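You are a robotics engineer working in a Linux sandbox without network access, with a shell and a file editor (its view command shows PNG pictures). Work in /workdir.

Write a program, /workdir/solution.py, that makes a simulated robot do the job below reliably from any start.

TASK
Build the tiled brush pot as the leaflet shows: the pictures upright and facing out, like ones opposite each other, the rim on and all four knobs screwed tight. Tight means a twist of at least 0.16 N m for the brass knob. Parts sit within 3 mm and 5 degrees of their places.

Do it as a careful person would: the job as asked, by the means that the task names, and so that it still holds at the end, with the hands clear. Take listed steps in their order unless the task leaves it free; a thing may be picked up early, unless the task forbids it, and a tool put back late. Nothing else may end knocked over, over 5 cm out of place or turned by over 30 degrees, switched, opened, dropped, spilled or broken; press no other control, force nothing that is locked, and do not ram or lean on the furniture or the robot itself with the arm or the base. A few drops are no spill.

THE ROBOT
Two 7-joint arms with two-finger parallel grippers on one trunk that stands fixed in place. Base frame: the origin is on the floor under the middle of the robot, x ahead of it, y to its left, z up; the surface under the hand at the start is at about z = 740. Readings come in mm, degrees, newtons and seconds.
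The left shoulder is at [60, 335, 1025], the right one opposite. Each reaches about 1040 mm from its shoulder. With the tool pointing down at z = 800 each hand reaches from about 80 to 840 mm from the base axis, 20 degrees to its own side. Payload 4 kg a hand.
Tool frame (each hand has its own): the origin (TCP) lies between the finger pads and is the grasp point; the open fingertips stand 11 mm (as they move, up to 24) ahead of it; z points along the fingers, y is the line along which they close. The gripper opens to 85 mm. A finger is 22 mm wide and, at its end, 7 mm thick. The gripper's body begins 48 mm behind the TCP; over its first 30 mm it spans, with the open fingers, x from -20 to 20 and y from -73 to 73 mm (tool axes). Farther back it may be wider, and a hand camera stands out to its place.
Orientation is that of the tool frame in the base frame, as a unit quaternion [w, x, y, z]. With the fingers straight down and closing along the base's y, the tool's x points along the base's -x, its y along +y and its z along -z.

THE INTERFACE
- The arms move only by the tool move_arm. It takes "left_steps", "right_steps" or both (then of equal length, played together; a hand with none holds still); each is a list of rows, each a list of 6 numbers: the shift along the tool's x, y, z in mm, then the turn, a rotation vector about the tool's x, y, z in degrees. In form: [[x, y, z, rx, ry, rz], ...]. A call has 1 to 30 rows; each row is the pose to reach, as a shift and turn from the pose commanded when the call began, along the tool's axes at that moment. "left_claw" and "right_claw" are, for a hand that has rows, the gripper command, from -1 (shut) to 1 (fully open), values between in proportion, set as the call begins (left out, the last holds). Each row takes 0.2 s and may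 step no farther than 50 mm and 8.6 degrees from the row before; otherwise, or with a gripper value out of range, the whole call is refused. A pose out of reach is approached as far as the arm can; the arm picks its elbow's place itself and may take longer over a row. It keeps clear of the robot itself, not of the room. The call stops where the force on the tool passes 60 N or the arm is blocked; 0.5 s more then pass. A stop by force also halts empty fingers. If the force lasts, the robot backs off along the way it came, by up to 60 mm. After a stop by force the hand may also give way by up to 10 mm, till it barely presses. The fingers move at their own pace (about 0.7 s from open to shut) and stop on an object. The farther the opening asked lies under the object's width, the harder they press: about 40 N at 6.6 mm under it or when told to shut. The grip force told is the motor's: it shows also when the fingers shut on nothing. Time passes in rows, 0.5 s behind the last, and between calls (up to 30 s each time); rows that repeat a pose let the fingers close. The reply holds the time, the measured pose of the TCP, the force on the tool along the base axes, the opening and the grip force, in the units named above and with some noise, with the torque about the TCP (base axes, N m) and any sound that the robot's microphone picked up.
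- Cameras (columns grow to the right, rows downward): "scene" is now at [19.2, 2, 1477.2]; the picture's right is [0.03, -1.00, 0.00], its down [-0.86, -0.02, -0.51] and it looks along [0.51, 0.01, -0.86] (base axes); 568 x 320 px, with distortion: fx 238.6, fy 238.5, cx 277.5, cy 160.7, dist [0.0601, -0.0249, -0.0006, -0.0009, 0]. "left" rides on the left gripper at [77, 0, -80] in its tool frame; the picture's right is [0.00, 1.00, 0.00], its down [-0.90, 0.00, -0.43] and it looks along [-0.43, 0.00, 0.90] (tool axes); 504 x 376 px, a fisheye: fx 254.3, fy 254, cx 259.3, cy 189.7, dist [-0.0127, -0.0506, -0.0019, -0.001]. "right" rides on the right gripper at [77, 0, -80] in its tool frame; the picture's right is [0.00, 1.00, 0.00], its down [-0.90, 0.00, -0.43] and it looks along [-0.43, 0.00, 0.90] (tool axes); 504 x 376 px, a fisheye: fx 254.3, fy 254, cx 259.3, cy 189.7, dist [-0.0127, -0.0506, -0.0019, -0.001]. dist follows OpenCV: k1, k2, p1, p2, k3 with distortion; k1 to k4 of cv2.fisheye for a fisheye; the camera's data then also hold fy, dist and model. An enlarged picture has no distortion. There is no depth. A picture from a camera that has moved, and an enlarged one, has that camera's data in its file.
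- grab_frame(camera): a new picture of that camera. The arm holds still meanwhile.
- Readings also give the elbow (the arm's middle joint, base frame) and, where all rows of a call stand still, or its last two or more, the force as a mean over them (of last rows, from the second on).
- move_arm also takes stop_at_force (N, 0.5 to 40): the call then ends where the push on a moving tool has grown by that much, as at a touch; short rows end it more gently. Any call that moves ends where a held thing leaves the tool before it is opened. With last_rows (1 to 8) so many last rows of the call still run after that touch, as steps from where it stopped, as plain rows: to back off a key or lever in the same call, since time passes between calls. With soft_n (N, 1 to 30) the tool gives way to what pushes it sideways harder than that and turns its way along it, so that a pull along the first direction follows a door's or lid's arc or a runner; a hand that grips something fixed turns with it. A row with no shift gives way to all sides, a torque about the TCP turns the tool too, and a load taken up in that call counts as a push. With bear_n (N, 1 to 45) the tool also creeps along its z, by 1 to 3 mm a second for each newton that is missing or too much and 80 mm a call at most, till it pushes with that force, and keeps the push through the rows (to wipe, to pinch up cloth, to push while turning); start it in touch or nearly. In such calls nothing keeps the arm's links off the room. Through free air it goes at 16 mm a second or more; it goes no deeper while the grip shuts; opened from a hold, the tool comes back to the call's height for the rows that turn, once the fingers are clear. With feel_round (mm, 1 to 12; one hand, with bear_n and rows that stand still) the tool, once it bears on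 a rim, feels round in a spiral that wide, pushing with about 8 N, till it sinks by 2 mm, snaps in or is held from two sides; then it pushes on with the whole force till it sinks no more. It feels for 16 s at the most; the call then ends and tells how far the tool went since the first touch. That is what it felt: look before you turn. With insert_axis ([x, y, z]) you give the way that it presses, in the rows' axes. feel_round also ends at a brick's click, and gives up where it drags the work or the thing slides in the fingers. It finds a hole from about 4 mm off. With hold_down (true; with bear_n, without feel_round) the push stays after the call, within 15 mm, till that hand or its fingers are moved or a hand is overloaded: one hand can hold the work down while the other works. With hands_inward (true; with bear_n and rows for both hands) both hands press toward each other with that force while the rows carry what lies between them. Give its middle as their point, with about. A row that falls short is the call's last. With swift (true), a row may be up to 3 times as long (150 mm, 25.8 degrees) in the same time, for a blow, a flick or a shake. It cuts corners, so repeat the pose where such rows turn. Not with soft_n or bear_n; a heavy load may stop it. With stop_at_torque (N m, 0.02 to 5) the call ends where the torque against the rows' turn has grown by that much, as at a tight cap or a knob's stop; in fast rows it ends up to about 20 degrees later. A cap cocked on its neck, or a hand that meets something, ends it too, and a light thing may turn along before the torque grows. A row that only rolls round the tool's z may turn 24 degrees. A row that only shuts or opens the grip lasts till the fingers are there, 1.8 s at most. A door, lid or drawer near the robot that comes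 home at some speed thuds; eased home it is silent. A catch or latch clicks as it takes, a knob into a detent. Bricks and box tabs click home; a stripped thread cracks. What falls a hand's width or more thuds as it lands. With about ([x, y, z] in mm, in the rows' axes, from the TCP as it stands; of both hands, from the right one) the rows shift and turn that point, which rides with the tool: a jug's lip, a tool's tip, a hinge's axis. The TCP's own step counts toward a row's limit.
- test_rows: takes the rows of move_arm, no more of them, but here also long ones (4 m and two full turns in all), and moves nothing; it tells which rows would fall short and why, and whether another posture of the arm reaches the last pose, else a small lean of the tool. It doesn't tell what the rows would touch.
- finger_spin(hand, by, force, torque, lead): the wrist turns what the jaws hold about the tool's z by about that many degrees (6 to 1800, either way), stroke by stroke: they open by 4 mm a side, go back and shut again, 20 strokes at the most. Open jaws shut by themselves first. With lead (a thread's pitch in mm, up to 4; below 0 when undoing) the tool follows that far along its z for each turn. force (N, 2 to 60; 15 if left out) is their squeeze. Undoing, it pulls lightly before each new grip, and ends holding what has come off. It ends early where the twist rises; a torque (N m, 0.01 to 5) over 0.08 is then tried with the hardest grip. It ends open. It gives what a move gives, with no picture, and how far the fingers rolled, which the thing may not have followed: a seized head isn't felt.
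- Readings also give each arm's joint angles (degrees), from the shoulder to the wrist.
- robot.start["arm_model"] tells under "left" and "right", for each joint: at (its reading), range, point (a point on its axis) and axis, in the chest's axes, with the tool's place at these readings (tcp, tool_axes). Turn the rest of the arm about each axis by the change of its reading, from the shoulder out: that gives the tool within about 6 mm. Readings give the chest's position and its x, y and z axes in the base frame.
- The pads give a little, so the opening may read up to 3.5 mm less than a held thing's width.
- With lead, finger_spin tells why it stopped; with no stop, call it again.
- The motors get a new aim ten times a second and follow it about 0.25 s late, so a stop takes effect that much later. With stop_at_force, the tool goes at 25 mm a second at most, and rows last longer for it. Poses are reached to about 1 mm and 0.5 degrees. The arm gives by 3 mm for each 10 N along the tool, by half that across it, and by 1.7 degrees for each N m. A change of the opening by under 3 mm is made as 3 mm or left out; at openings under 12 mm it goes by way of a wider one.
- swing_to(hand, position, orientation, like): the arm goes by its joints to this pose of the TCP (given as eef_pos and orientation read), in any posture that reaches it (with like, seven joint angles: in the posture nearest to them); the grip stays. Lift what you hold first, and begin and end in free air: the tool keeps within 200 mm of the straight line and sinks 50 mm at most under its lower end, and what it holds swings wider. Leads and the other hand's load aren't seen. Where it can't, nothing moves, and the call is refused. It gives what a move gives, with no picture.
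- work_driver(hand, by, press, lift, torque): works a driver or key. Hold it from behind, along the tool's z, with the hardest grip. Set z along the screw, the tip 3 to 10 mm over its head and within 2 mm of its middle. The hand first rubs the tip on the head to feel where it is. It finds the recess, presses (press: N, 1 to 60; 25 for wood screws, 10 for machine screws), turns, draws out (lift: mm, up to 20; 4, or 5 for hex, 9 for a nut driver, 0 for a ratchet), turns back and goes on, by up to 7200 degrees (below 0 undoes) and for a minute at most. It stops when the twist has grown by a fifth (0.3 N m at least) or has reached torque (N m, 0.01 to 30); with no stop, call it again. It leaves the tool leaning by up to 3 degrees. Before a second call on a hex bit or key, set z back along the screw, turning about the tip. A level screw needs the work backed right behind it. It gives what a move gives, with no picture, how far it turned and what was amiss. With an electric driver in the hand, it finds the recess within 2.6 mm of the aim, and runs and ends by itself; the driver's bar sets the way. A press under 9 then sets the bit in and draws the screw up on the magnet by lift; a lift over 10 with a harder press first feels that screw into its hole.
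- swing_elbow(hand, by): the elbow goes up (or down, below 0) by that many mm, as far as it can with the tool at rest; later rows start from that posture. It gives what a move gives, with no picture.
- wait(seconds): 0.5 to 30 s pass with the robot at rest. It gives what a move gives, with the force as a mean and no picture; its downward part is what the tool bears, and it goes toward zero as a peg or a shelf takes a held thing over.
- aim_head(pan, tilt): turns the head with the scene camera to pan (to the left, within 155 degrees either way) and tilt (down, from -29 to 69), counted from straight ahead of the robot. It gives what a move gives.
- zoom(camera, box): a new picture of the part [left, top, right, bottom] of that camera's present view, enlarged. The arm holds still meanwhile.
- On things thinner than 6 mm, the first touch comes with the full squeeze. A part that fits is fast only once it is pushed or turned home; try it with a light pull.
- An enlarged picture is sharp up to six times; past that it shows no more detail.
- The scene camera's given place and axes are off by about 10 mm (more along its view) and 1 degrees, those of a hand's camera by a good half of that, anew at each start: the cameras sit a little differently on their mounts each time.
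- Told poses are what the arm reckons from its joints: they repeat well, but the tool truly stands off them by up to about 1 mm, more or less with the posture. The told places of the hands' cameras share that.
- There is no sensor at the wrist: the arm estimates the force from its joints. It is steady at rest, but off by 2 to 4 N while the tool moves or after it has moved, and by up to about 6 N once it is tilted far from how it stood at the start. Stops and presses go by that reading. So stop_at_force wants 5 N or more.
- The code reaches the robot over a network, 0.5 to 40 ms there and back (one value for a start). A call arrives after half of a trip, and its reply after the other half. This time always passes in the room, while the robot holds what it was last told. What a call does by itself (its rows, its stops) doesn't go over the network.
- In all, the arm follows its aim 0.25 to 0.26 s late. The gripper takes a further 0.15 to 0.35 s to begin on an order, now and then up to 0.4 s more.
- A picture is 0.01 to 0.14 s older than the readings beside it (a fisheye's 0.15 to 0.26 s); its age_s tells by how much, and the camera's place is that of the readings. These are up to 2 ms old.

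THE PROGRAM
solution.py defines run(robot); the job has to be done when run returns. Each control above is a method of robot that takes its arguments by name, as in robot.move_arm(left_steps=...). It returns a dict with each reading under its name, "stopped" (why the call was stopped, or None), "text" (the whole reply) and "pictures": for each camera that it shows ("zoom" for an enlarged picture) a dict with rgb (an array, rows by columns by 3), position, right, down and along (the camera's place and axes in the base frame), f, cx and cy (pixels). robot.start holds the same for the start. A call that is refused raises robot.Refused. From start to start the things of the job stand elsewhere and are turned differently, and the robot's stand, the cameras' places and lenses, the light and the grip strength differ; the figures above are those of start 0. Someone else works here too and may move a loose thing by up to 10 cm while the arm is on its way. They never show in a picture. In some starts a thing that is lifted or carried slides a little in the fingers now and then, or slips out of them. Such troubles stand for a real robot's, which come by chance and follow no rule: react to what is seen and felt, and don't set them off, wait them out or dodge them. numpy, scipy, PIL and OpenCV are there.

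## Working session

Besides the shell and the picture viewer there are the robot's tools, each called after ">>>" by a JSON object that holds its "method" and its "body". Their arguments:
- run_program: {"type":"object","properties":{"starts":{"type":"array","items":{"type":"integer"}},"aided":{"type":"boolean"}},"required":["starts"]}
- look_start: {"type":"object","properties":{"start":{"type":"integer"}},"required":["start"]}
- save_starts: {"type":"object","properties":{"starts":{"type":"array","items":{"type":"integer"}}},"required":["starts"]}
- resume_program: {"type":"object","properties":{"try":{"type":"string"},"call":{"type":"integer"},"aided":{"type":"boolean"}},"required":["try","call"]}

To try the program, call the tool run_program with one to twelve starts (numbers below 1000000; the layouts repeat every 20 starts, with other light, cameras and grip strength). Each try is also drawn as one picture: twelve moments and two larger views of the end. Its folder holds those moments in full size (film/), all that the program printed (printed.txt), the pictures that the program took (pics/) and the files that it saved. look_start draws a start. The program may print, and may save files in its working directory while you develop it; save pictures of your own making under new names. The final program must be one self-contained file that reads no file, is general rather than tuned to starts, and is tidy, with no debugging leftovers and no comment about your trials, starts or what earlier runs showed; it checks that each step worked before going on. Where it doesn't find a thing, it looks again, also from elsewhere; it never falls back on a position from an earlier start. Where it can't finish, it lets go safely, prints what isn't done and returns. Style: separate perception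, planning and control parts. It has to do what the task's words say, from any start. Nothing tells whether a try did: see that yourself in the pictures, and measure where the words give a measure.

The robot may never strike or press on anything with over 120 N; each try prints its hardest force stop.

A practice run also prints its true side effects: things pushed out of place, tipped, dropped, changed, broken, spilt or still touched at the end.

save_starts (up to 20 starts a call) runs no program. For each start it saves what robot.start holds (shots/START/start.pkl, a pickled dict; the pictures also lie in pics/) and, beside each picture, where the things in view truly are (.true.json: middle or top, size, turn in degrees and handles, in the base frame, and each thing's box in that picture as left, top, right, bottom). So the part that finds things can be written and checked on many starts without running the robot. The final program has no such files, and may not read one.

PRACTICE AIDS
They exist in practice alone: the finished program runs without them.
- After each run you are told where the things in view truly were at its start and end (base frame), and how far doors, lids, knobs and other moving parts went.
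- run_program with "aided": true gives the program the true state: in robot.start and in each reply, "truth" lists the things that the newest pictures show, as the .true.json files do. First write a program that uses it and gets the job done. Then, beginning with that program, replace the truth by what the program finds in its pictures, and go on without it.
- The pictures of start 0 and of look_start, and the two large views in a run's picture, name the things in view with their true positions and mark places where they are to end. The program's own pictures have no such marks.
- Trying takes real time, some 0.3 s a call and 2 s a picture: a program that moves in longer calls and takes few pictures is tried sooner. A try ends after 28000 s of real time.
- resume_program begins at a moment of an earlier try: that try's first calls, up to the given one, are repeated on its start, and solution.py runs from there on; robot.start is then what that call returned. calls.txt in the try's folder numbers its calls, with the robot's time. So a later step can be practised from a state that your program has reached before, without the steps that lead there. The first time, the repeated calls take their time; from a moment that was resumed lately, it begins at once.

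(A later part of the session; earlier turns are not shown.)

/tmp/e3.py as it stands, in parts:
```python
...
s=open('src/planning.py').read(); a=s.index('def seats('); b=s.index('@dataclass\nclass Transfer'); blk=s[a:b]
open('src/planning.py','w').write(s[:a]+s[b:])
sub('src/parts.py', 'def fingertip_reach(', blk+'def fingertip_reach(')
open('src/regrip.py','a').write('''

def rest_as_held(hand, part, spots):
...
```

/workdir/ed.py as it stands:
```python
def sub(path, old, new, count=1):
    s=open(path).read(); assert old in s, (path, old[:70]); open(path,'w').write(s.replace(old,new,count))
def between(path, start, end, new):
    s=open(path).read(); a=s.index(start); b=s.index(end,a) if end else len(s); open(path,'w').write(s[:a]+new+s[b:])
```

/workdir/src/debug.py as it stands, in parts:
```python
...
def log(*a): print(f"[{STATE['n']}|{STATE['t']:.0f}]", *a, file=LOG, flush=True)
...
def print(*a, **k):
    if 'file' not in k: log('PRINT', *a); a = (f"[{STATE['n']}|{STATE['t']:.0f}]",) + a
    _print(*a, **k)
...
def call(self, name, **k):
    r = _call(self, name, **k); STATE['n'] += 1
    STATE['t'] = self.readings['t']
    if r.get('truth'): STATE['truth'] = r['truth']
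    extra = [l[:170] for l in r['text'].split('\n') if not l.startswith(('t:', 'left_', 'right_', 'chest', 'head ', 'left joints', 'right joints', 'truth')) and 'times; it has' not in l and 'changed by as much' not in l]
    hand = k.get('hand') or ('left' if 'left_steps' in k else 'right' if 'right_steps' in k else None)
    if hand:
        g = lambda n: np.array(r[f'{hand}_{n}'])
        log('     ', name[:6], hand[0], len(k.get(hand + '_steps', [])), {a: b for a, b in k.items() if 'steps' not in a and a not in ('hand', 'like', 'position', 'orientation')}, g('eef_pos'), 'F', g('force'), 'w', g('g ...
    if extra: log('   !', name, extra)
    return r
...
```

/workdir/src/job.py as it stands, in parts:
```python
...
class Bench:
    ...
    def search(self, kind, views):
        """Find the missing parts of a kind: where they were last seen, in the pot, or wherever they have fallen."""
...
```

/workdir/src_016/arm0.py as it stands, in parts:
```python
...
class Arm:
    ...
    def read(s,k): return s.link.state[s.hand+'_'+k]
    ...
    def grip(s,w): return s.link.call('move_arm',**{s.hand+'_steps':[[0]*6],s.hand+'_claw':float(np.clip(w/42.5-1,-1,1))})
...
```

```bash
cd /workdir && for s in 22 24 23 35; do echo == $s; grep -B3 -A2 "bear_n" runs/024_start$s/log.txt | grep -v homed | sed -E 's/ j \[[^]]*\]//' | cut -c1-190; done
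```

```text
== 22
[444|814]       move_a l 1 {} [471.   76.2 896.2] F [1.8 1.6 0.1] w 37.6 g 0.0 Mz -0.02  | knob [  0.   -1.2 -18.2] z869 y65 t0 base[-121.0]
[445|815]       move_a l 1 {'left_claw': -1.0} [470.9  76.2 896.1] F [1.6 1.6 0.2] w 20.8 g 27.0 Mz -0.08  | knob [  0.1  -1.2 -18.1] z869 y65 t0 base[-121.0]
[446|819]       move_a l 15 {'bear_n': 12.0} [470.8  75.8 893.8] F [-3.6  1.8 10.1] w 21.6 g 28.0 Mz 0.08  | knob [  0.2  -0.8 -15.8] z869 y65 t0 base[-121.0]
[447|820]       move_a l 1 {} [470.8  75.8 893.7] F [-1.5  0.5  3.1] w 21.6 g 27.0 Mz 0.06  | knob [  0.2  -0.8 -15.7] z869 y65 t0 base[-121.0]
[448|821]       move_a l 1 {'left_claw': -0.10588235294117643} [470.9  75.6 891.9] F [-0.1 -0.5  0.1] w 38.4 g 0.0 Mz -0.08  | knob [  0.1  -0.6 -13.9] z869 y65 t0 base[-121.0]
--
[567|1143]       move_a r 1 {} [421.   -4.1 896.2] F [-0.3 -1.5  1.1] w 38.0 g 0.0 Mz 0.07  | knob [  0.   -0.9 -18.2] z869 y-62 t0 base[-124.0]
[568|1144]       move_a r 1 {'right_claw': -1.0} [420.4  -3.7 896.6] F [0.6 0.3 1. ] w 20.8 g 27.0 Mz -0.03  | knob [  0.6  -1.3 -18.6] z869 y-62 t0 base[-124.0]
[569|1148]       move_a r 15 {'bear_n': 12.0} [420.7  -3.4 894.4] F [-1.6 -1.7 10.8] w 21.2 g 26.0 Mz 0.09  | knob [  0.3  -1.6 -16.4] z869 y-62 t0 base[-124.0]
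[570|1148]       move_a r 1 {} [420.7  -3.4 894.4] F [-1.  -2.3  5.9] w 21.2 g 27.0 Mz 0.08  | knob [  0.3  -1.6 -16.4] z869 y-62 t0 base[-124.0]
[571|1150]       move_a r 1 {'right_claw': -0.10588235294117643} [420.7  -3.4 894.4] F [-0.6 -1.6  1.7] w 38.0 g 0.0 Mz -0.11  | knob [  0.3  -1.6 -16.4] z869 y-62 t0 base[-124.0]
--
[681|1468]       move_a r 5 {} [344.5  45.4 896.2] F [-1.8 -1.2  1.6] w 38.0 g 0.0 Mz -0.12  | knob [  0.5  -0.4 -18.2] z869 y111 t0 base[-124.0]
[682|1470]       move_a r 1 {'right_claw': -1.0} [344.4  45.4 896.2] F [-1.6 -1.2  1.8] w 20.8 g 27.0 Mz -0.15  | knob [  0.6  -0.4 -18.2] z869 y111 t0 base[-124.0]
[683|1474]       move_a r 15 {'bear_n': 12.0} [344.5  45.3 894.5] F [-1.8 -3.4 12. ] w 21.2 g 27.0 Mz 0.15  | knob [  0.5  -0.3 -16.5] z869 y110 t0 base[-124.0]
[684|1474]       move_a r 1 {} [344.5  45.3 894.5] F [ 0.2 -1.   3.9] w 21.2 g 27.0 Mz 0.12  | knob [  0.5  -0.3 -16.5] z869 y110 t0 base[-124.0]
[685|1476]       move_a r 1 {'right_claw': -0.10588235294117643} [343.9  44.9 893.2] F [-1.8 -1.5  1.2] w 38.4 g 0.0 Mz -0.08  | knob [  1.1   0.1 -15.2] z869 y110 t0 base[-124.0]
== 24
[423|791]       move_a r 1 {} [655.7 -39.6 894.5] F [-0.8 -1.5  1.4] w 37.3 g 0.0 Mz 0.04  | knob [  0.3   0.6 -16.5] z869 y-172 t0 base[28.0]
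[424|793]       move_a r 1 {'right_claw': -1.0} [655.9 -39.3 894.5] F [ 0.4 -0.9  1.3] w 20.7 g 32.0 Mz 0.04  | knob [  0.1   0.3 -16.5] z869 y-172 t0 base[27.0]
[425|796]       move_a r 15 {'bear_n': 12.0} [656.  -39.6 893.3] F [-1.1 -3.3 10.9] w 21.6 g 32.0 Mz 0.25  | knob [  0.    0.6 -15.3] z869 y-175 t0 base[27.0]
[426|797]       move_a r 1 {} [656.  -39.6 893.3] F [ 0.1 -2.6  6. ] w 21.6 g 32.0 Mz 0.2  | knob [  0.    0.6 -15.3] z869 y-175 t0 base[27.0]
[427|798]       move_a r 1 {'right_claw': -0.10588235294117643} [656.  -39.6 893.3] F [ 0.2 -1.7  0.5] w 38.4 g 0.0 Mz 0.06  | knob [  0.    0.6 -15.3] z869 y-175 t0 base[27.0]
--
[546|1136]       move_a l 1 {} [615.9  40.9 896.1] F [ 0.5  1.  -0.5] w 38.0 g 0.0 Mz 0.09  | knob [ -0.9   1.1 -18.1] z869 y57 t0 base[27.0]
[547|1137]       move_a l 1 {'left_claw': -1.0} [615.7  41.  897.1] F [ 0.1  1.5 -0.8] w 20.7 g 32.0 Mz 0.11  | knob [ -0.7   1.  -19.1] z869 y57 t0 base[27.0]
[548|1140]       move_a l 15 {'bear_n': 12.0} [615.5  40.9 895.1] F [-2.9  3.5 12.3] w 21.6 g 32.0 Mz 0.31  | knob [ -0.5   1.1 -17.1] z869 y55 t0 base[27.0]
[549|1141]       move_a l 1 {} [615.5  40.9 895.1] F [-1.4  3.   7.1] w 21.6 g 31.0 Mz 0.29  | knob [ -0.5   1.1 -17.1] z869 y55 t0 base[27.0]
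[550|1143]       move_a l 1 {'left_claw': -0.10588235294117643} [615.5  40.9 895.2] F [1.1 2.8 0.9] w 38.4 g 0.0 Mz 0.18  | knob [ -0.5   1.1 -17.2] z869 y55 t0 base[27.0]
--
[677|1484]       move_a r 1 {} [576.9 -82.9 894.4] F [-0.8 -0.8  0. ] w 37.3 g 0.0 Mz -0.14  | knob [  0.1   0.9 -16.4] z869 y95 t0 base[27.0]
[678|1485]       move_a r 1 {'right_claw': -1.0} [576.5 -82.5 894.7] F [-1.5 -0.7 -0.2] w 20.5 g 32.0 Mz -0.08  | knob [  0.5   0.5 -16.7] z869 y95 t0 base[27.0]
[679|1489]       move_a r 15 {'bear_n': 12.0} [577.4 -82.6 893.4] F [-3.6 -4.2 12.1] w 21.2 g 32.0 Mz 0.12  | knob [ -0.4   0.6 -15.4] z869 y91 t0 base[27.0]
[680|1490]       move_a r 1 {} [577.4 -82.6 893.4] F [-0.2 -2.7  5.9] w 21.2 g 32.0 Mz 0.1  | knob [ -0.4   0.6 -15.4] z869 y91 t0 base[27.0]
[681|1492]       move_a r 1 {'right_claw': -0.10588235294117643} [577.4 -82.7 893.4] F [-0.8 -2.1  1.8] w 38.0 g 0.0 Mz 0.01  | knob [ -0.4   0.7 -15.4] z869 y91 t0 base[27.0]
--
[805|1870]       move_a r 1 {} [535.2  -1.4 895.7] F [-1.1 -0.8 -0.6] w 37.5 g 0.0 Mz -0.05  | knob [ -0.2   0.4 -17.7] z869 y119 t0 base[27.0]
[806|1871]       move_a r 1 {'right_claw': -1.0} [535.   -1.4 895.4] F [-1.2 -0.7 -0.1] w 20.7 g 32.0 Mz -0.11  | knob [  0.    0.4 -17.4] z869 y119 t0 base[27.0]
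[807|1875]       move_a r 15 {'bear_n': 12.0} [535.1  -1.8 893.2] F [-4.5 -3.9 10.6] w 21.6 g 32.0 Mz 0.03  | knob [ -0.1   0.8 -15.2] z869 y118 t0 base[27.0]
[808|1876]       move_a r 1 {} [535.1  -1.8 893.2] F [-3.1 -2.5  4.6] w 21.6 g 32.0 Mz -0.08  | knob [ -0.1   0.8 -15.2] z869 y118 t0 base[27.0]
[809|1878]       move_a r 1 {'right_claw': -0.10588235294117643} [535.1  -1.8 893.2] F [-1.  -1.  -0.8] w 38.4 g 0.0 Mz -0.15  | knob [ -0.1   0.8 -15.2] z869 y118 t0 base[27.0]
== 23
[418|760]       move_a r 3 {} [498.1 128.1 894.8] F [-1.1  1.1 -0.1] w 38.0 g 0.0 Mz 0.05  | knob [  1.9  -0.1 -16.8] z869 y-178 t0 base[-91.0]
[419|761]       move_a r 1 {'right_claw': -1.0} [498.5 128.9 895.3] F [-0.1  3.1  0.2] w 20.5 g 43.0 Mz 0.02  | knob [  1.5  -0.9 -17.3] z869 y-178 t0 base[-91.0]
[420|764]       move_a r 15 {'bear_n': 12.0} [498.7 129.  894. ] F [-0.9 -1.  12.6] w 21.1 g 44.0 Mz 0.35  | knob [  1.3  -1.  -16. ] z869 y177 t0 base[-91.0]
[421|765]       move_a r 1 {} [498.7 129.  894. ] F [-1.2  0.1  7.5] w 21.1 g 44.0 Mz 0.2  | knob [  1.3  -1.  -16. ] z869 y177 t0 base[-91.0]
[422|766]       move_a r 1 {'right_claw': -0.10588235294117643} [498.7 128.9 894. ] F [-0.5 -0.1  0.8] w 38.0 g 0.0 Mz 0.09  | knob [  1.3  -0.9 -16. ] z869 y177 t0 base[-91.0]
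--
[540|1084]       move_a r 1 {} [404.1  40.7 895.3] F [0.6 0.2 2.1] w 38.9 g 0.0 Mz 0.02  | knob [  1.9  -0.7 -17.3] z869 y-57 t0 base[-92.0]
[541|1085]       move_a r 1 {'right_claw': -1.0} [404.3  40.8 895.4] F [0.9 0.7 2.2] w 20.8 g 44.0 Mz -0.03  | knob [  1.7  -0.8 -17.4] z869 y-57 t0 base[-92.0]
[542|1088]       move_a r 15 {'bear_n': 12.0} [404.5  41.  894.8] F [-1.5 -2.2 12.6] w 20.8 g 44.0 Mz 0.53  | knob [  1.5  -1.  -16.8] z869 y-60 t0 base[-92.0]
[543|1089]       move_a r 1 {} [404.6  41.1 894.8] F [-0.3 -0.5  6.2] w 20.8 g 44.0 Mz 0.48  | knob [  1.4  -1.1 -16.8] z869 y-60 t0 base[-92.0]
[544|1090]       move_a r 1 {'right_claw': -0.10588235294117643} [404.3  40.8 893.6] F [-0.7 -1.1  3.3] w 37.6 g 0.0 Mz 0.26  | knob [  1.7  -0.8 -15.6] z869 y-60 t0 base[-92.0]
--
[668|1441]       move_a r 5 {} [406.  130.3 895.5] F [-0.9 -0.8  2.5] w 38.9 g 0.0 Mz 0.1  | knob [  1.   -0.3 -17.5] z869 y-110 t0 base[-91.0]
[669|1443]       move_a r 1 {'right_claw': -1.0} [406.1 130.4 896.9] F [-0.5 -0.1  4. ] w 20.8 g 44.0 Mz 0.14  | knob [  0.9  -0.4 -18.9] z869 y-110 t0 base[-91.0]
[670|1447]       move_a r 15 {'bear_n': 12.0} [406.1 130.6 896.8] F [-2.  -1.6 12.6] w 20.8 g 44.0 Mz 0.33  | knob [  0.9  -0.6 -18.8] z869 y-120 t0 base[-91.0]
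[671|1447]       move_a r 1 {} [406.1 130.5 896.8] F [-0.8  1.   6.6] w 20.8 g 44.0 Mz 0.23  | knob [  0.9  -0.5 -18.8] z869 y-121 t0 base[-91.0]
[672|1449]       move_a r 1 {'right_claw': -0.10588235294117643} [405.9 129.9 894.3] F [-2.2  0.2  3.5] w 38.3 g 0.0 Mz -0.02  | knob [  1.1   0.1 -16.3] z869 y-121 t0 base[-91.0]
--
[791|1802]       move_a r 6 {} [494.2  38.1 894.2] F [-1.4 -1.2  3.2] w 38.3 g 0.0 Mz 0.06  | knob [  1.8  -1.1 -16.2] z869 y-30 t0 base[-92.0]
[792|1803]       move_a r 1 {'right_claw': -1.0} [494.2  37.6 894.4] F [-2.7 -3.9  3.6] w 20.8 g 43.0 Mz 0.0  | knob [  1.8  -0.6 -16.4] z869 y-30 t0 base[-92.0]
[793|1807]       move_a r 15 {'bear_n': 12.0} [494.7  37.8 893.6] F [-1.9 -6.2 12.2] w 20.8 g 44.0 Mz 0.31  | knob [  1.3  -0.8 -15.6] z869 y-35 t0 base[-92.0]
[794|1808]       move_a r 1 {} [494.7  37.8 893.6] F [-0.4 -3.3  7.6] w 20.8 g 44.0 Mz 0.18  | knob [  1.3  -0.8 -15.6] z869 y-36 t0 base[-92.0]
[795|1810]       move_a r 1 {'right_claw': -0.10588235294117643} [494.7  37.9 893.7] F [-1.2 -0.7  2.6] w 38.3 g 0.0 Mz 0.0  | knob [  1.3  -0.9 -15.7] z869 y-36 t0 base[-92.0]
== 35
[441|795]       move_a l 3 {} [498.5 -18.5 895.3] F [ 0.8 -0.6  1.6] w 37.6 g 0.0 Mz -0.12  | knob [ -0.5  -0.5 -17.3] z869 y36 t0 base[-91.0]
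[442|796]       move_a l 1 {'left_claw': -1.0} [498.6 -18.3 895.3] F [0.3 1.6 0.7] w 20.9 g 29.0 Mz -0.09  | knob [ -0.6  -0.7 -17.3] z869 y36 t0 base[-91.0]
[443|800]       move_a l 15 {'bear_n': 12.0} [498.6 -18.5 895. ] F [-2.   3.6 12.2] w 20.9 g 30.0 Mz 0.17  | knob [ -0.6  -0.5 -17. ] z869 y27 t0 base[-91.0]
[444|801]       move_a l 1 {} [498.6 -18.5 895. ] F [-0.5  2.3  6.1] w 20.9 g 30.0 Mz 0.06  | knob [ -0.6  -0.5 -17. ] z869 y27 t0 base[-91.0]
[445|802]       move_a l 1 {'left_claw': -0.10588235294117643} [498.5 -18.5 895. ] F [0.3 0.8 1.3] w 38.0 g 0.0 Mz -0.05  | knob [ -0.5  -0.5 -17. ] z869 y27 t0 base[-91.0]
--
[565|1140]       move_a l 1 {} [590.8  71.2 894.5] F [0.2 2.  1.6] w 38.0 g 0.0 Mz -0.08  | knob [  0.2  -0.2 -16.5] z869 y-93 t0 base[-91.0]
[566|1142]       move_a l 1 {'left_claw': -1.0} [590.9  71.1 895.8] F [1.5 1.2 0.9] w 20.9 g 30.0 Mz 0.02  | knob [  0.1  -0.1 -17.8] z869 y-93 t0 base[-91.0]
[567|1145]       move_a l 15 {'bear_n': 12.0} [590.8  71.2 894.5] F [-2.6  1.4 11.7] w 21.7 g 30.0 Mz 0.25  | knob [  0.2  -0.2 -16.5] z869 y-93 t0 base[-91.0]
[568|1146]       move_a l 1 {} [590.8  71.2 894.5] F [-1.2  0.9  6.6] w 21.7 g 30.0 Mz 0.22  | knob [  0.2  -0.2 -16.5] z869 y-93 t0 base[-91.0]
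[569|1147]       move_a l 1 {'left_claw': -0.10588235294117643} [590.8  71.2 894.6] F [-0.8  0.9  1.8] w 38.4 g 0.0 Mz 0.09  | knob [  0.2  -0.2 -16.6] z869 y-93 t0 base[-91.0]
--
[691|1506]       move_a r 5 {} [588.8 -20.9 895.6] F [0.2 0.4 0.7] w 38.0 g 0.0 Mz 0.12  | knob [  1.2  -0.1 -17.6] z869 y-91 t0 base[-96.0]
[692|1507]       move_a r 1 {'right_claw': -1.0} [589.  -21.  895.6] F [-1.5 -0.7  2.3] w 20.9 g 30.0 Mz -0.03  | knob [  1.    0.  -17.6] z869 y-91 t0 base[-96.0]
[693|1511]       move_a r 15 {'bear_n': 12.0} [589.6 -21.  895.2] F [-2.5 -1.7 12.1] w 20.9 g 30.0 Mz 0.29  | knob [  0.4   0.  -17.2] z869 y-97 t0 base[-96.0]
[694|1512]       move_a r 1 {} [589.6 -21.  895.2] F [-1.3 -0.5  7.7] w 20.9 g 30.0 Mz 0.15  | knob [  0.4   0.  -17.2] z869 y-97 t0 base[-96.0]
[695|1514]       move_a r 1 {'right_claw': -0.10588235294117643} [589.6 -21.1 895.3] F [0.1 1.2 0.7] w 38.0 g 0.0 Mz 0.0  | knob [  0.4   0.1 -17.3] z869 y-97 t0 base[-96.0]
--
[807|1839]       move_a r 1 {} [508.2  78.6 895.5] F [-1.  -0.9  2.8] w 38.0 g 0.0 Mz 0.0  | knob [ -0.2   0.4 -17.5] z869 y-151 t0 base[-97.0]
[808|1841]       move_a r 1 {'right_claw': -1.0} [508.3  78.5 895.5] F [-0.7 -0.3  2.8] w 20.9 g 30.0 Mz 0.0  | knob [ -0.3   0.5 -17.5] z869 y-151 t0 base[-97.0]
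[809|1844]       move_a r 15 {'bear_n': 12.0} [508.4  78.4 895. ] F [-4.2 -3.5 10.9] w 20.9 g 30.0 Mz 0.26  | knob [ -0.4   0.6 -17. ] z869 y-156 t0 base[-97.0]
[810|1845]       move_a r 1 {} [508.4  78.4 895. ] F [-3.3 -1.8  6.5] w 20.9 g 30.0 Mz 0.21  | knob [ -0.4   0.6 -17. ] z869 y-156 t0 base[-97.0]
[811|1847]       move_a r 1 {'right_claw': -0.10588235294117643} [508.4  78.5 895.1] F [-2.2 -0.1  1.3] w 37.6 g 0.0 Mz -0.02  | knob [ -0.4   0.5 -17.1] z869 y-156 t0 base[-97.0]
```

```bash
cd /workdir && for s in 20 32 34 37; do echo == $s; cat runs/024_start$s/printed.txt | tail -5; tail -4 runs/024_start$s/log.txt | cut -c1-220; ls runs/024_start$s/pics | wc -l; done
```

```text
== 20
[540|1150] Looking again: the knob is not where it was.
[622|1315] > do_step ('twist', None, [0])
[622|1315] > screw (0, Screwing(turned=1620.4779970130317, run_down=True, snug=False, tight=False))
[623|1319]       move_a l 19 {} [483.  -17.2 952. ] F [ 1.4 -0.4 -0.9] w 37.5 g 0.0 j [ 60  40  41  73 -26  76  27] Mz 0.05  
[624|1324]       move_a l 21 {} [482.2 -18.3 951.4] F [ 0.7 -1.5  0.1] w 37.5 g 0.0 j [ 72  50  71  74 -47  85 -93] Mz 0.11  
226
== 32
[553|1299] > do_step ('twist', None, [2])
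[553|1299] > screw (2, Screwing(turned=2190.775620827873, run_down=True, snug=True, tight=False))
[554|1304]       move_a r 19 {} [675.1 -32.6 952.8] F [-1.9  0.3 -0.6] w 37.7 g 0.0 j [26 62  1 20  0 97 16] Mz -0.39  
[555|1308]       move_a r 20 {} [675.4 -33.8 951.8] F [-2.7 -1.3 -0.3] w 37.7 g 0.0 j [ 23  62 -12  21  11  96 141] Mz -0.27  
196
== 34
[580|1226] Looking again: no knob can be brought to the pot.
[598|1258] Looking again: no knob can be brought to the pot.
[616|1290] Looking again: no knob can be brought to the pot.
[634|1322] Looking again: no knob can be brought to the pot.
[652|1356] Looking again: no knob can be brought to the pot.
[669|1380] > search ('knob', 0)
[669|1380] < search 
[669|1380] < take_stock 
[669|1380] > do_step ('knob', None, [2, 3])
302
== 37
[35|59] Looking again: move_arm was refused: row 15 steps farther than a row can; nothing moved.
[506|958] Looking again: the knob slipped out of the fingers.
[524|983]   fit#488 still_there knobx1 v109x8 s0.03 n648 d[ 0.1 -4.   0.5] r[ 0.1  0.  -0. ] 
[524|983]   fit#489 <genexpr> knobx1 v109x8 s0.19 n428 d[ 4.7  1.3 -3.3] r[ 0.6  0.6 -0.1] 
[524|983]   fit#490 <genexpr> knobx1 v109x8 s0.20 n505 d[-0.4  8.4 -4. ] r[ 1.1  0.2 -0. ] 
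[524|983]   fit#491 <genexpr> knobx1 v109x8 s0.07 n459 d[ 5.6  6.3 -4.1] r[0.3 0.5 0.2] 
240
```

```bash
cd /workdir && python - <<'E'
from ed import *
sub('src/debug.py',"    if hand:\n","    if hand and 'left_eef_pos' in r:\n")
E
ls -l --time-style=full-iso runs/024_*/log.txt runs/024_*/solution.py | awk '{print $7,$9}' | cut -c1-8,19-; free -m; nproc; for s in 20 32 34 37 22 25; do echo == $s; grep -h PRINT runs/024_start$s/log.txt; done
```

```text
08:33:12 runs/024_start20/log.txt
07:58:32 runs/024_start20/solution.py
08:05:20 runs/024_start21/log.txt
07:59:01 runs/024_start21/solution.py
08:50:17 runs/024_start22/log.txt
07:59:00 runs/024_start22/solution.py
08:59:47 runs/024_start23/log.txt
07:58:32 runs/024_start23/solution.py
09:01:37 runs/024_start24/log.txt
07:58:46 runs/024_start24/solution.py
09:00:41 runs/024_start25/log.txt
07:58:46 runs/024_start25/solution.py
08:33:12 runs/024_start32/log.txt
07:58:46 runs/024_start32/solution.py
08:05:55 runs/024_start33/log.txt
07:58:31 runs/024_start33/solution.py
08:44:44 runs/024_start34/log.txt
07:58:31 runs/024_start34/solution.py
08:58:55 runs/024_start35/log.txt
07:59:00 runs/024_start35/solution.py
08:59:35 runs/024_start36/log.txt
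07:58:56 runs/024_start36/solution.py
08:21:38 runs/024_start37/log.txt
07:58:43 runs/024_start37/solution.py
               total        used        free      shared  buff/cache   available
Mem:            3984         316        3744          13          95        3668
Swap:              0           0           0
2
== 20
[540|1150] PRINT Looking again: the knob is not where it was.
== 32
== 34
[553|1174] PRINT Looking again: the knob is not on its rod.
[580|1226] PRINT Looking again: no knob can be brought to the pot.
[598|1258] PRINT Looking again: no knob can be brought to the pot.
[616|1290] PRINT Looking again: no knob can be brought to the pot.
[634|1322] PRINT Looking again: no knob can be brought to the pot.
[652|1356] PRINT Looking again: no knob can be brought to the pot.
== 37
[35|59] PRINT Looking again: move_arm was refused: row 15 steps farther than a row can; nothing moved.
[506|958] PRINT Looking again: the knob slipped out of the fingers.
== 22
[276|413] PRINT Looking again: the fingers did not shut on the rim.
[697|1496] PRINT Looking again: the knob slipped out of the fingers.
== 25
[423|810] PRINT Looking again: the fingers did not shut on the knob.
```

```bash
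cd /workdir && grep -n "PRINT\|> do_step\|> take_stock\|REC\|> examine" runs/024_start34/log.txt | cut -c1-200 | sed -n 8,60p
```

```text
381:[207|327] > do_step ('tile', 'flower', [0, 2])
431:[234|375] > do_step ('tile', 'flower', [2])
484:[264|422] > do_step ('rim', None, [0])
528:[290|463] > do_step ('knob', None, [0, 1, 2, 3])
570:[312|493] > do_step ('twist', None, [1])
625:[352|595] > do_step ('twist', None, [1])
680:[379|760] > do_step ('twist', None, [1])
722:[410|803] > do_step ('knob', None, [0, 2, 3])
763:[431|840] > do_step ('twist', None, [0])
823:[476|938] > do_step ('twist', None, [0])
875:[501|1098] > do_step ('twist', None, [0])
916:[531|1140] > do_step ('knob', None, [2, 3])
954:[549|1166] > do_step ('twist', None, [2])
965:[553|1174] PRINT Looking again: the knob is not on its rod.
966:[553|1174] > take_stock 
1003:[571|1199] > examine knob None [573.4  39.3 777.5] tilt 0
1055:[578|1216] REC knob None [572.   41.5 768.8] tilt 1 [105, 106, 107] | truth ('brass knob', [571.0, 40.0, 766.0], 180, 79.0)
1059:[578|1216] > do_step ('knob', None, [2, 3])
1064:[580|1226] PRINT Looking again: no knob can be brought to the pot.
1065:[580|1226] > take_stock 
1097:[597|1249] > do_step ('knob', None, [2, 3])
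1101:[598|1258] PRINT Looking again: no knob can be brought to the pot.
1102:[598|1258] > take_stock 
1134:[615|1281] > do_step ('knob', None, [2, 3])
1138:[616|1290] PRINT Looking again: no knob can be brought to the pot.
1139:[616|1290] > take_stock 
1171:[633|1313] > do_step ('knob', None, [2, 3])
1175:[634|1322] PRINT Looking again: no knob can be brought to the pot.
1176:[634|1322] > take_stock 
1208:[651|1347] > do_step ('knob', None, [2, 3])
1212:[652|1356] PRINT Looking again: no knob can be brought to the pot.
1213:[652|1356] > take_stock 
1245:[669|1380] > do_step ('knob', None, [2, 3])
```

```bash
cd /workdir && sed -n 916,966p runs/024_start34/log.txt | sed -E 's/ j \[[^]]*\]//' | cut -c1-200; sed -n 1003,1064p runs/024_start34/log.txt | grep -v "recognise_knob\|genexpr\|best_fit" | cut -c1-200
```

```text
[531|1140] > do_step ('knob', None, [2, 3])
[531|1140] > pick ('right', 'knob', array([446.2,  22.7, 739.7]), 2, 'tilt', 30)
[532|1146]       move_a r 19 {} [438.6  22.9 944.9] F [2.  0.9 0.1] w 38.1 g 0.0 Mz -0.03  
[533|1148]       move_a r 8 {} [438.8  21.4 821.5] F [1.8 1.7 1.4] w 38.1 g 0.0 Mz -0.16  
[534|1148]   fit#292 match_near_first/locate knobx1 v91x1 s0.44 n80 d[-1.1  1.  -0.4] r[ 0.   0.  -0.1] vs truth [-0.9  1.7 -0.5] yaw -93.3
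[534|1148]   fit#293 match_near_first/locate knobx1 v91x1 s0.48 n80 d[-1.2  0.9 -0.3] r[-0.  0. -4.] vs truth [-1.   1.6 -0.4] yaw -97.2
[534|1148]   fit#294 pick/g knobx1 v91x1 s0.52 n80 d[-0.2 -0.2 -0.3] r[ 0.   0.  -5.2] vs truth [-1.1  1.5 -0.7] yaw -98.5
[534|1148]   fit#295 pick/g knobx1 v91x1 s0.56 n80 d[-0.2 -0.2 -0.5] r[ 0.   0.  -1.2] vs truth [-1.1  1.5 -1. ] yaw -104.5
[534|1148]   fit#296 pick/g knobx1 v91x1 s0.53 n80 d[-0.2 -0.2 -0.6] r[0.  0.  4.7] vs truth [-1.1  1.5 -1. ] yaw -78.6
[535|1150]       move_a r 3 {} [436.7  25.8 807. ] F [2.1 0.7 0.4] w 38.1 g 0.0 Mz -0.2  | knob [  9.3  -3.8 -58. ] z740 y93 t0 base[-97.0]
[536|1152]       move_a r 10 {'stop_at_force': 8.0} [438.2  25.1 766.6] F [1.6 0.  1.2] w 38.1 g 0.0 Mz -0.01  | knob [  7.8  -3.1 -17.6] z740 y93 t0 base[-97.0]
[537|1153]       move_a r 1 {'right_claw': -1.0} [438.2  25.1 766.5] F [1.6 0.1 1.2] w 20.8 g 30.0 Mz 0.0  | knob [  7.8  -2.1 -16.5] z740 y99 t1 base[-97.0]
[538|1155]       move_a r 5 {} [438.1  25.4 786.9] F [ 1.2  1.1 -2.1] w 20.8 g 29.0 Mz -0.22  | knob [  7.9  -1.4 -16.9] z760 y99 t1 base[-97.0]
[539|1155]   fit#297 near knobx1 v92x1 s0.49 n58 d[ 0.4  1.3 -2.5] r[2.2 2.8 0.1] vs truth [-0.8  1.4 -4.1] yaw -110.4
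[539|1155]   fit#298 near knobx1 v92x1 s0.49 n58 d[ 0.4  1.3 -2.5] r[2.2 2.8 0.1] vs truth [-0.8  1.4 -4.1] yaw -110.4
[539|1155]   fit#299 near knobx1 v92x1 s0.48 n53 d[0.3 1.3 4.6] r[2.3 2.9 0.3] vs truth [-0.9  1.3 -4. ] yaw -110.3
[539|1155]   fit#300 near knobx1 v92x1 s0.41 n75 d[ 0.7  1.7 -1.9] r[ 0.4  0.2 -0.1] vs truth [-0.4  1.7 -3.5] yaw -110.6
[539|1155] < pick True
[539|1155] > mount 
[540|1157]       move_a r 5 {} [437.3  25.  951.9] F [1.4 0.5 0.1] w 20.8 g 30.0 Mz -0.08  | knob [  8.7  -2.  -16.9] z925 y99 t1 base[-97.0]
[541|1158]       move_a r 4 {} [503.8 116.1 950.5] F [ 1.  -0.3 -0.4] w 20.8 g 29.0 Mz 0.0  | knob [  9.2  -2.1 -16.5] z923 y103 t5 base[-97.0]
[542|1159]       move_a r 3 {} [502.3 117.2 937.3] F [1.4 0.5 1.1] w 20.8 g 30.0 Mz -0.06  | knob [  9.7  -1.2 -16.3] z910 y103 t4 base[-97.0]
[543|1159]   fit#301 match_near_first/follow_pot basex12 v93x1 s0.39 n643 d[ 1.   0.2 -0.2] r[-0.1  0.  -0.1] vs truth [-0.4  1.8  0.4] yaw 179.7
[543|1159]   fit#302 match_near_first/follow_pot basex12 v93x1 s0.39 n643 d[ 1.   0.2 -0.2] r[-0.1  0.  -0.1] vs truth [-0.4  1.8  0.4] yaw 179.7
[543|1159]   fit#303 follow_pot basex1 v93x1 s0.55 n43 d[-0.1 -0.4 -0. ] r[0.  0.  0.2] vs truth [-0.6  1.4  0.4] yaw 179.9
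[544|1159]   fit#304 near knobx1 v94x1 s0.44 n63 d[0.5 0.3 0.1] r[ 0.6 -2.3  0.5] vs truth [-1.   1.3 -4.1] yaw -109.7
[544|1159]   fit#305 near knobx1 v94x1 s0.44 n62 d[ 0.9  1.6 -1.9] r[2.4 0.5 1.2] vs truth [-1.   1.3 -3.7] yaw -109.2
[544|1159]   fit#306 near knobx1 v94x1 s0.02 n59 d[-6.5  0.8  3.4] r[ 0.5  3.2 -0. ] vs truth [-8.3  0.6 -5.5] yaw -110.3
[544|1159]   fit#307 near knobx1 v94x1 s0.48 n57 d[ 0.3  0.3 -0.2] r[ 0.1  0.1 -0.1] vs truth [-1.2  1.3 -4.4] yaw -110.3
[545|1160]       move_a r 1 {} [503.8 116.2 930.4] F [ 1.   1.  -0.8] w 20.8 g 29.0 Mz -0.1  | knob [  9.2  -1.2 -16.4] z903 y103 t5 base[-97.0]
[546|1162]       move_a r 3 {} [503.9 117.  911.5] F [1.1 0.6 0.6] w 20.8 g 30.0 Mz 0.02  | knob [  9.1  -2.  -16.5] z884 y104 t5 base[-97.0]
[546|1162]    homed [ 0.2  0.4 -0.4] ang [-0.4 -0.   0.4]
[547|1164]       move_a r 9 {'stop_at_force': 6.0} [504.1 116.7 905.2] F [1.6 0.  1.6] w 20.8 g 30.0 Mz -0.07 STOP | knob [  8.9  -1.7 -16.2] z878 y103 t5 base[-97.0]
[548|1165]       move_a r 6 {'stop_at_force': 6.0} [504.  116.7 905.2] F [1.2 0.1 1.5] w 20.8 g 30.0 Mz -0.08 STOP | knob [  9.   -1.7 -16.2] z878 y103 t5 base[-97.0]
[548|1165] GAP knob True 0.3 1
[549|1166]       move_a r 1 {'right_claw': -0.10588235294117643} [504.  116.6 905.3] F [1.6 0.3 0.7] w 37.5 g 0.0 Mz -0.03  
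[549|1166] < mount 
[549|1166] < do_step 
[549|1166] > do_step ('twist', None, [2])
[549|1166] > screw (2, Screwing(turned=0.0, run_down=False, snug=False, tight=False))
[550|1167]       move_a r 3 {} [503.5 116.5 956.5] F [3.  1.1 0.6] w 37.5 g 0.0 Mz -0.27  
[551|1174]       move_a r 30 {} [512.4 116.8 956.8] F [1.5 0.1 0.4] w 37.5 g 0.0 Mz -0.12  
[552|1174]   fit#308 match_near_first/follow_pot basex13 v95x1 s0.37 n922 d[-0.2  0.6  0. ] r[-0.   0.  -0.2] vs truth [-0.8  2.   0.4] yaw 179.6
[552|1174]   fit#309 match_near_first/follow_pot basex13 v95x1 s0.37 n922 d[-0.2  0.6 -0. ] r[-0.   0.  -0.3] vs truth [-0.8  2.   0.4] yaw 179.6
[552|1174]   fit#310 follow_pot basex1 v95x1 s0.25 n141 d[-0.1 -0.2  0.3] r[ 0.  -0.   0.2] vs truth [-0.9  1.8  0.7] yaw 179.8
[553|1174]   fit#311 match_near_first/locate knobx1 v96x1 s0.11 n103 d[1.1 1.  4.9] r[ 0.5 -0.8  0.5] vs truth [-88.6  14.3  11.1] yaw 177.1
[553|1174]   fit#312 reach_knob/screw knobx1 v96x1 s0.13 n103 d[-0.5  0.   1.1] r[ 0.1 -0.1  0.1] vs truth [-89.   14.3  12.2] yaw 177.2
[553|1174]   fit#313 reach_knob/screw knobx1 v96x1 s0.10 n115 d[-0.4  0.1  0.7] r[ 1.1 -0.1  5.3] vs truth [-89.   14.4  11.8] yaw 172.4
[553|1174]   fit#314 reach_knob/screw knobx1 v96x1 s0.11 n107 d[-0.4  0.2  1. ] r[ 1.8 -0.4 -7.1] vs truth [-89.   14.5  12. ] yaw -180.0
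[553|1174] PRINT Looking again: the knob is not on its rod.
[553|1174] > take_stock 
[571|1199] > examine knob None [573.4  39.3 777.5] tilt 0
[572|1208]       move_a l 9 {} [ 573.4  188.2 1086. ] F [-0.2  0.7  1.1] w 38.4 g 0.0 j [  8  32 -15  56   7  92 114] Mz 0.1  
[573|1210]       move_a l 9 {} [572.6 188.1 939.9] F [-0.5  0.2  2.1] w 38.4 g 0.0 j [  6  36 -15  77   9  67 112] Mz 0.32  
[575|1212]       move_a l 5 {} [524.9 131.2 939.9] F [0.5 1.2 1.9] w 38.4 g 0.0 j [ 13  32 -16  83   9  65 104] Mz 0.06  
[577|1216]       move_a l 16 {} [537.9 202.  939.9] F [-1.4  0.7  1.8] w 38.4 g 0.0 j [19 30  6 85 -3 64 33] Mz 0.03  
[578|1216] REC knob None [572.   41.5 768.8] tilt 1 [105, 106, 107] | truth ('brass knob', [571.0, 40.0, 766.0], 180, 79.0)
[578|1216] < examine True
[578|1216] < search 
[578|1216] < take_stock 
[578|1216] > do_step ('knob', None, [2, 3])
[578|1216] > set_right knob None [572.   41.5 768.8] tilt 1
[579|1223]       move_a l 5 {} [ 537.4  201.7 1085.5] F [-1.   1.7  2.2] w 38.4 g 0.0 j [18 25  6 66 -2 88 32] Mz 0.04  
[580|1226]       move_a l 10 {} [ 420.3  539.6 1085.4] F [-1.7  1.4  2.4] w 38.4 g 0.0 j [-57  18 -38  81  11  84 129] Mz 0.2  
[580|1226] < set_right False
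[580|1226] PRINT Looking again: no knob can be brought to the pot.
```

```bash
cd /workdir && cat > t25.py <<'E'
import re,sys,glob
import numpy as np
for d in sorted(glob.glob(sys.argv[1])):
    L=open(d+'/log.txt').read().split('\n'); tilt=None; grip=None; last=None; held=[]
    for l in L:
        m=re.search(r"> pick \('(\w+)', '(\w+)'.*'tilt', (\d+)",l)
        if m: hand,kind,tilt=m[1],m[2],m[3]; held=[]; grip=None; n=0
        m=re.search(r'\| (\w+) \[([^]]*)\] z(\d+) y(-?\d+) t([\d.]+)',l)
        if m and tilt is not None:
            last=(np.array(m[2].split(),float),m[3],m[5])
            if "claw': -1.0" in l and grip is None: grip=last
        m=re.search(r'near \w+x1 v(\d+)x1 s([\d.-]+) n\d+ d\[([^]]*)\].*vs truth \[([^]]*)\]',l)
        if m and (not held or held[-1][0]!=m[1]): held.append((m[1],m[2],m[3].split()[-1],m[4].split()[-1]))
        if 'stop_at_force' in l and 'STOP' in l: n+=1
        m=re.search(r'GAP (\w+) (\w+) (\S+) (\d)',l)
        if m and kind==sys.argv[2]: print(d[9:],hand[0],kind,'lean',tilt,'ok' if m[2]=='True' else 'FAIL','gap',m[3],'stops',n,'| true z',last[1],'tilt',last[2],'slid',(last[0]-grip[0]).round(1) if grip else None,'| dz/errz',[(h[2],h[3]) for h in held])
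E
python t25.py 'runs/024_*' knob; python t25.py 'runs/024_*' post
```

```text
start20 r knob lean 0 ok gap -0.4 stops 2 | true z 875 tilt 0 slid [ 1.   0.  -0.9] | dz/errz [('-0.5', '-0.4'), ('0.3', '-0.1')]
start20 r knob lean 0 ok gap 0.1 stops 2 | true z 875 tilt 0 slid [ 1.7 -0.4 -1. ] | dz/errz [('-0.2', '-0.'), ('0.3', '-0.')]
start20 l knob lean 0 ok gap -0.1 stops 2 | true z 875 tilt 0 slid [ 0.3  0.3 -0.7] | dz/errz [('-0.8', '0.'), ('0.8', '0.2')]
start22 l knob lean 0 ok gap -0.6 stops 2 | true z 875 tilt 0 slid [-0.3 -0.2 -0.7] | dz/errz [('0.1', '0.7'), ('-8.3', '-7.9')]
start22 r knob lean 0 ok gap 0.8 stops 2 | true z 875 tilt 0 slid [-0.5 -0.9 -1.4] | dz/errz [('-0.2', '0.7'), ('0.7', '0.8')]
start22 r knob lean 0 ok gap 0.4 stops 2 | true z 875 tilt 0 slid [ 0.4 -0.9 -1. ] | dz/errz [('-0.4', '-0.1'), ('0.5', '0.8')]
start23 r knob lean 0 ok gap -0.2 stops 2 | true z 875 tilt 0 slid [ 0.3  0.3 -0.4] | dz/errz [('0.3', '0.1'), ('0.3', '-0.')]
start23 r knob lean 0 ok gap 0.5 stops 2 | true z 875 tilt 0 slid [-0.7  0.2 -1.1] | dz/errz [('-0.9', '-0.6'), ('0.7', '0.9')]
start23 r knob lean 15 ok gap -0.8 stops 2 | true z 875 tilt 0 slid [-1.6  2.6 -0.6] | dz/errz [('0.3', '-0.3'), ('-0.2', '0.1')]
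start23 r knob lean 15 ok gap 0.8 stops 2 | true z 875 tilt 0 slid [-0.9 -0.7 -1. ] | dz/errz [('-0.2', '-0.'), ('0.2', '0.2')]
start24 l knob lean 15 ok gap -0.4 stops 2 | true z 875 tilt 0 slid [ 0.4  0.9 -1.2] | dz/errz [('-0.7', '0.1'), ('1.2', '1.')]
start24 r knob lean 15 ok gap -0.6 stops 2 | true z 875 tilt 0 slid [-0.1  1.3 -0.9] | dz/errz [('0.4', '0.1'), ('-0.4', '-0.5')]
start24 r knob lean 0 ok gap 0.9 stops 2 | true z 875 tilt 0 slid [ 0.5 -0.8 -0.7] | dz/errz [('-0.6', '-0.5'), ('0.4', '-0.1')]
start24 r knob lean 0 ok gap -0.5 stops 2 | true z 875 tilt 0 slid [ 0.5 -0.4 -1.1] | dz/errz [('-0.3', '0.2'), ('-0.3', '0.5')]
start25 r knob lean 0 ok gap -0.3 stops 2 | true z 875 tilt 0 slid [ 1.2 -1.  -1. ] | dz/errz [('-0.', '-0.5'), ('-0.2', '0.5')]
start25 r knob lean 0 ok gap -0.3 stops 2 | true z 875 tilt 0 slid [ 1.8 -0.1 -0.6] | dz/errz [('0.1', '-0.5'), ('-0.4', '-0.5')]
start25 r knob lean 0 ok gap 0.0 stops 2 | true z 875 tilt 0 slid [ 2.3 -0.6 -0.7] | dz/errz [('-0.1', '0.2'), ('-5.', '-5.1')]
start25 r knob lean 0 ok gap 0.3 stops 2 | true z 875 tilt 0 slid [-0.2 -0.1 -0.6] | dz/errz [('0.1', '0.7'), ('-0.', '-0.1')]
start32 r knob lean 0 ok gap -0.0 stops 2 | true z 875 tilt 0 slid [ 0.2  0.4 -0.7] | dz/errz [('-0.1', '0.2'), ('-0.4', '0.8')]
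start32 r knob lean 15 ok gap -0.2 stops 2 | true z 875 tilt 0 slid [-1.1  0.6 -0.9] | dz/errz [('-0.5', '0.7'), ('0.5', '0.')]
start34 l knob lean 15 ok gap -0.8 stops 2 | true z 875 tilt 0 slid [-0.5  0.5 -0.7] | dz/errz [('0.9', '-0.1'), ('-0.2', '0.4')]
start34 r knob lean 0 ok gap 0.2 stops 2 | true z 875 tilt 0 slid [ 1.  -0.2 -1.2] | dz/errz [('-0.8', '0.1'), ('0.4', '0.3')]
start34 r knob lean 30 ok gap 0.3 stops 2 | true z 878 tilt 5 slid [1.2 0.4 0.3] | dz/errz [('-2.5', '-4.1'), ('0.1', '-4.1')]
start35 l knob lean 0 ok gap 0.4 stops 2 | true z 875 tilt 0 slid [ 0.6  0.  -1. ] | dz/errz [('-0.3', '-0.8'), ('0.7', '-0.2')]
start35 r knob lean 15 ok gap 0.2 stops 2 | true z 875 tilt 0 slid [-1.5  0.2 -0.7] | dz/errz [('0.4', '0.3'), ('-0.1', '-0.1')]
start35 r knob lean 0 ok gap 0.5 stops 2 | true z 875 tilt 0 slid [-0.7 -0.3 -1. ] | dz/errz [('-0.8', '0.2'), ('0.4', '0.8')]
start35 r knob lean 15 ok gap 0.9 stops 2 | true z 875 tilt 0 slid [ 0.  -0.6 -0.8] | dz/errz [('-0.1', '-0.1'), ('0.9', '0.5')]
start36 l knob lean 0 ok gap -0.1 stops 2 | true z 875 tilt 0 slid [-0.7  0.4 -1. ] | dz/errz [('-0.9', '0.2'), ('-0.1', '-0.')]
start36 l knob lean 0 ok gap 0.1 stops 2 | true z 875 tilt 0 slid [-1.  -0.6 -1. ] | dz/errz [('-0.6', '0.4'), ('-0.2', '0.3')]
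start36 l knob lean 0 ok gap -0.2 stops 2 | true z 875 tilt 0 slid [-0.5  0.3 -0.9] | dz/errz [('-0.', '0.2'), ('-0.5', '-0.1')]
start36 l knob lean 0 ok gap 0.5 stops 2 | true z 875 tilt 0 slid [-0.2  0.3 -0.2] | dz/errz [('-0.4', '0.'), ('0.3', '0.3')]
start37 r knob lean 0 ok gap -0.0 stops 2 | true z 875 tilt 0 slid [ 0.4 -0.2 -0.8] | dz/errz [('-0.5', '0.1'), ('-0.1', '0.1')]
start20 r post lean 0 ok gap 0.2 stops 2 | true z 752 tilt 0 slid [-0.1 -0.2  0.1] | dz/errz [('-0.8', '-0.1'), ('0.1', '0.1')]
start20 r post lean 0 ok gap -0.0 stops 2 | true z 752 tilt 0 slid [0.  0.8 0.2] | dz/errz [('0.3', '0.8'), ('-0.5', '-0.5')]
start20 l post lean 0 ok gap 0.5 stops 2 | true z 752 tilt 0 slid [ 0.3 -0.4 -0.1] | dz/errz [('-0.5', '0.'), ('-0.4', '-0.6')]
start20 l post lean 0 ok gap 0.2 stops 2 | true z 752 tilt 0 slid [ 1.2 -0.5  0.1] | dz/errz [('-0.6', '-0.8'), ('0.', '0.2')]
start21 r post lean 0 ok gap 0.1 stops 2 | true z 752 tilt 1 slid [0.1 0.8 0. ] | dz/errz [('-0.3', '0.1'), ('0.3', '1.')]
start21 r post lean 0 ok gap 0.5 stops 2 | true z 752 tilt 0 slid [ 0.   0.1 -0.2] | dz/errz [('0.3', '0.6'), ('-0.2', '-0.4')]
start22 l post lean 0 ok gap 0.8 stops 2 | true z 752 tilt 0 slid [-0.2  0.8 -3.1] | dz/errz [('-0.3', '0.2'), ('-3.', '-0.1')]
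start22 l post lean 0 ok gap 0.3 stops 2 | true z 752 tilt 0 slid [0.7 0.1 0.1] | dz/errz [('0.1', '0.2'), ('-0.7', '-0.4')]
start22 l post lean 0 ok gap 0.0 stops 2 | true z 752 tilt 0 slid [0.5 0.7 0.1] | dz/errz [('-0.4', '0.8'), ('-0.2', '0.1')]
start22 l post lean 0 ok gap -0.2 stops 2 | true z 752 tilt 0 slid [ 0.1  0.1 -0.1] | dz/errz [('-0.6', '0.3'), ('0.3', '0.6')]
start23 l post lean 0 ok gap 0.0 stops 2 | true z 752 tilt 0 slid [ 0.4  0.3 -0.1] | dz/errz [('-0.5', '-0.2'), ('-0.4', '0.4')]
start23 l post lean 0 ok gap -0.3 stops 3 | true z 752 tilt 0 slid [-0.1  0.1 -2.9] | dz/errz [('-0.4', '0.6'), ('-0.3', '-0.2'), ('-3.', '-1.')]
start23 l post lean 0 ok gap 0.1 stops 2 | true z 752 tilt 0 slid [-0.2  0.   0.1] | dz/errz [('-0.1', '0.2'), ('-0.1', '0.')]
start23 l post lean 0 ok gap -0.5 stops 3 | true z 752 tilt 0 slid [-0.4 -0.3  0. ] | dz/errz [('-0.7', '-0.3'), ('-0.4', '-0.1')]
start24 r post lean 15 ok gap 0.2 stops 2 | true z 752 tilt 0 slid [ 2.2  0.  -0.2] | dz/errz [('-0.1', '0.6'), ('-0.4', '0.1')]
start24 l post lean 0 ok gap 0.2 stops 2 | true z 752 tilt 0 slid [ 0.4  1.  -0.1] | dz/errz [('-0.2', '0.4'), ('0.2', '0.7')]
start24 r post lean 0 ok gap -0.1 stops 2 | true z 752 tilt 0 slid [ 0.9 -0.3 -0.1] | dz/errz [('-0.7', '0.6'), ('-0.', '0.1')]
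start24 l post lean 0 ok gap -0.5 stops 2 | true z 752 tilt 0 slid [-1.   0.1  0.1] | dz/errz [('-0.6', '-0.6'), ('-0.1', '-0.2')]
start25 r post lean 0 ok gap 0.4 stops 2 | true z 752 tilt 0 slid [-0.5  0.2  0. ] | dz/errz [('0.', '0.3'), ('-0.7', '-0.3')]
start25 r post lean 0 ok gap 0.4 stops 2 | true z 752 tilt 0 slid [-0.3 -0.4  0.1] | dz/errz [('0.2', '0.2'), ('0.1', '0.1')]
start25 r post lean 0 ok gap -0.1 stops 2 | true z 752 tilt 0 slid [ 0.4 -0.7 -0.2] | dz/errz [('-0.', '0.1'), ('-0.6', '0.4')]
start25 r post lean 0 ok gap -0.5 stops 2 | true z 752 tilt 1 slid [ 1.  -0.5 -0.2] | dz/errz [('-0.2', '0.3'), ('-0.2', '-0.6')]
start32 r post lean 15 ok gap -0.4 stops 2 | true z 752 tilt 0 slid [0.5 0.1 1.1] | dz/errz [('-0.2', '0.9'), ('-0.2', '-0.1')]
start32 r post lean 30 ok gap -0.6 stops 2 | true z 752 tilt 0 slid [ 0.2 -0.7 -0.1] | dz/errz [('-0.2', '0.9'), ('-0.2', '0.2')]
start32 r post lean 15 ok gap -0.8 stops 2 | true z 752 tilt 0 slid [0.8 1.5 0.9] | dz/errz [('0.2', '0.1'), ('-0.4', '0.1')]
start32 r post lean 15 ok gap -0.5 stops 2 | true z 752 tilt 0 slid [ 0.9 -1.3  0. ] | dz/errz [('-0.6', '0.3'), ('0.2', '0.4')]
start33 l post lean 15 ok gap -0.4 stops 3 | true z 752 tilt 0 slid [0.9 1.3 0.3] | dz/errz [('-0.5', '-0.3'), ('-0.2', '0.4')]
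start33 l post lean 0 ok gap 0.4 stops 2 | true z 752 tilt 0 slid [ 0.5  0.  -1.7] | dz/errz [('-0.2', '1.'), ('-3.2', '0.2')]
start33 l post lean 0 ok gap 0.7 stops 2 | true z 752 tilt 0 slid [ 0.5  0.5 -1.1] | dz/errz [('-0.1', '0.6'), ('-1.3', '-0.1')]
start34 l post lean 0 ok gap -0.1 stops 2 | true z 752 tilt 0 slid [ 1.8  1.1 -0.1] | dz/errz [('-0.3', '0.6'), ('0.1', '0.5')]
start34 l post lean 0 ok gap -0.1 stops 2 | true z 752 tilt 0 slid [0.5 1.2 0.1] | dz/errz [('-0.5', '0.4'), ('0.', '-0.4')]
start34 l post lean 0 ok gap 0.2 stops 2 | true z 752 tilt 1 slid [ 0.1  0.6 -0.2] | dz/errz [('-0.2', '-0.2'), ('0.1', '0.7')]
start34 l post lean 0 ok gap -1.0 stops 2 | true z 752 tilt 0 slid [-0.8  0.   0.1] | dz/errz [('-0.6', '0.7'), ('-0.2', '0.7')]
start35 l post lean 0 ok gap 0.5 stops 2 | true z 752 tilt 0 slid [-0.5  0.1  0.2] | dz/errz [('0.4', '0.1'), ('0.2', '0.3')]
start35 l post lean 0 ok gap 0.2 stops 2 | true z 752 tilt 0 slid [-1.   1.4  0.1] | dz/errz [('0.2', '-0.2'), ('-0.7', '-0.4')]
start35 l post lean 0 ok gap 0.4 stops 2 | true z 752 tilt 0 slid [-1.9 -1.3  0.1] | dz/errz [('-0.7', '-0.7'), ('0.7', '-0.2')]
start35 l post lean 0 ok gap 1.0 stops 2 | true z 752 tilt 0 slid [ 0.2 -0.5  0.2] | dz/errz [('0.3', '-0.1'), ('-0.1', '-0.2')]
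start36 l post lean 0 ok gap 0.7 stops 2 | true z 752 tilt 0 slid [ 0.  -0.1  0.5] | dz/errz [('0.9', '0.5'), ('-0.3', '0.4')]
start36 l post lean 0 ok gap 0.4 stops 2 | true z 752 tilt 0 slid [-0.6  0.2  0.1] | dz/errz [('-0.1', '-0.1'), ('-0.6', '-0.7')]
start36 l post lean 0 ok gap 0.5 stops 2 | true z 752 tilt 0 slid [0.8 1.2 0. ] | dz/errz [('-0.4', '-0.3'), ('0.2', '0.4')]
start36 l post lean 0 ok gap -0.0 stops 2 | true z 752 tilt 0 slid [-0.5  0.1 -0.1] | dz/errz [('-0.7', '-0.5'), ('-0.2', '-0.3')]
start37 r post lean 0 ok gap -0.2 stops 2 | true z 752 tilt 0 slid [ 0.1 -0.1  0. ] | dz/errz [('-0.4', '0.4'), ('-0.6', '0.2')]
start37 r post lean 0 ok gap -0.2 stops 2 | true z 752 tilt 0 slid [-0.3 -0.7  0.1] | dz/errz [('0.2', '0.2'), ('-0.8', '-0.2')]
start37 r post lean 15 ok gap 0.3 stops 2 | true z 752 tilt 0 slid [ 0.6 -0.8 -1.2] | dz/errz [('-0.7', '-0.7'), ('-1.2', '-0.9')]
start37 l post lean 0 ok gap 0.3 stops 2 | true z 752 tilt 0 slid [-0.9 -0.4 -0.2] | dz/errz [('-0.1', '1.'), ('0.4', '0.3')]
```

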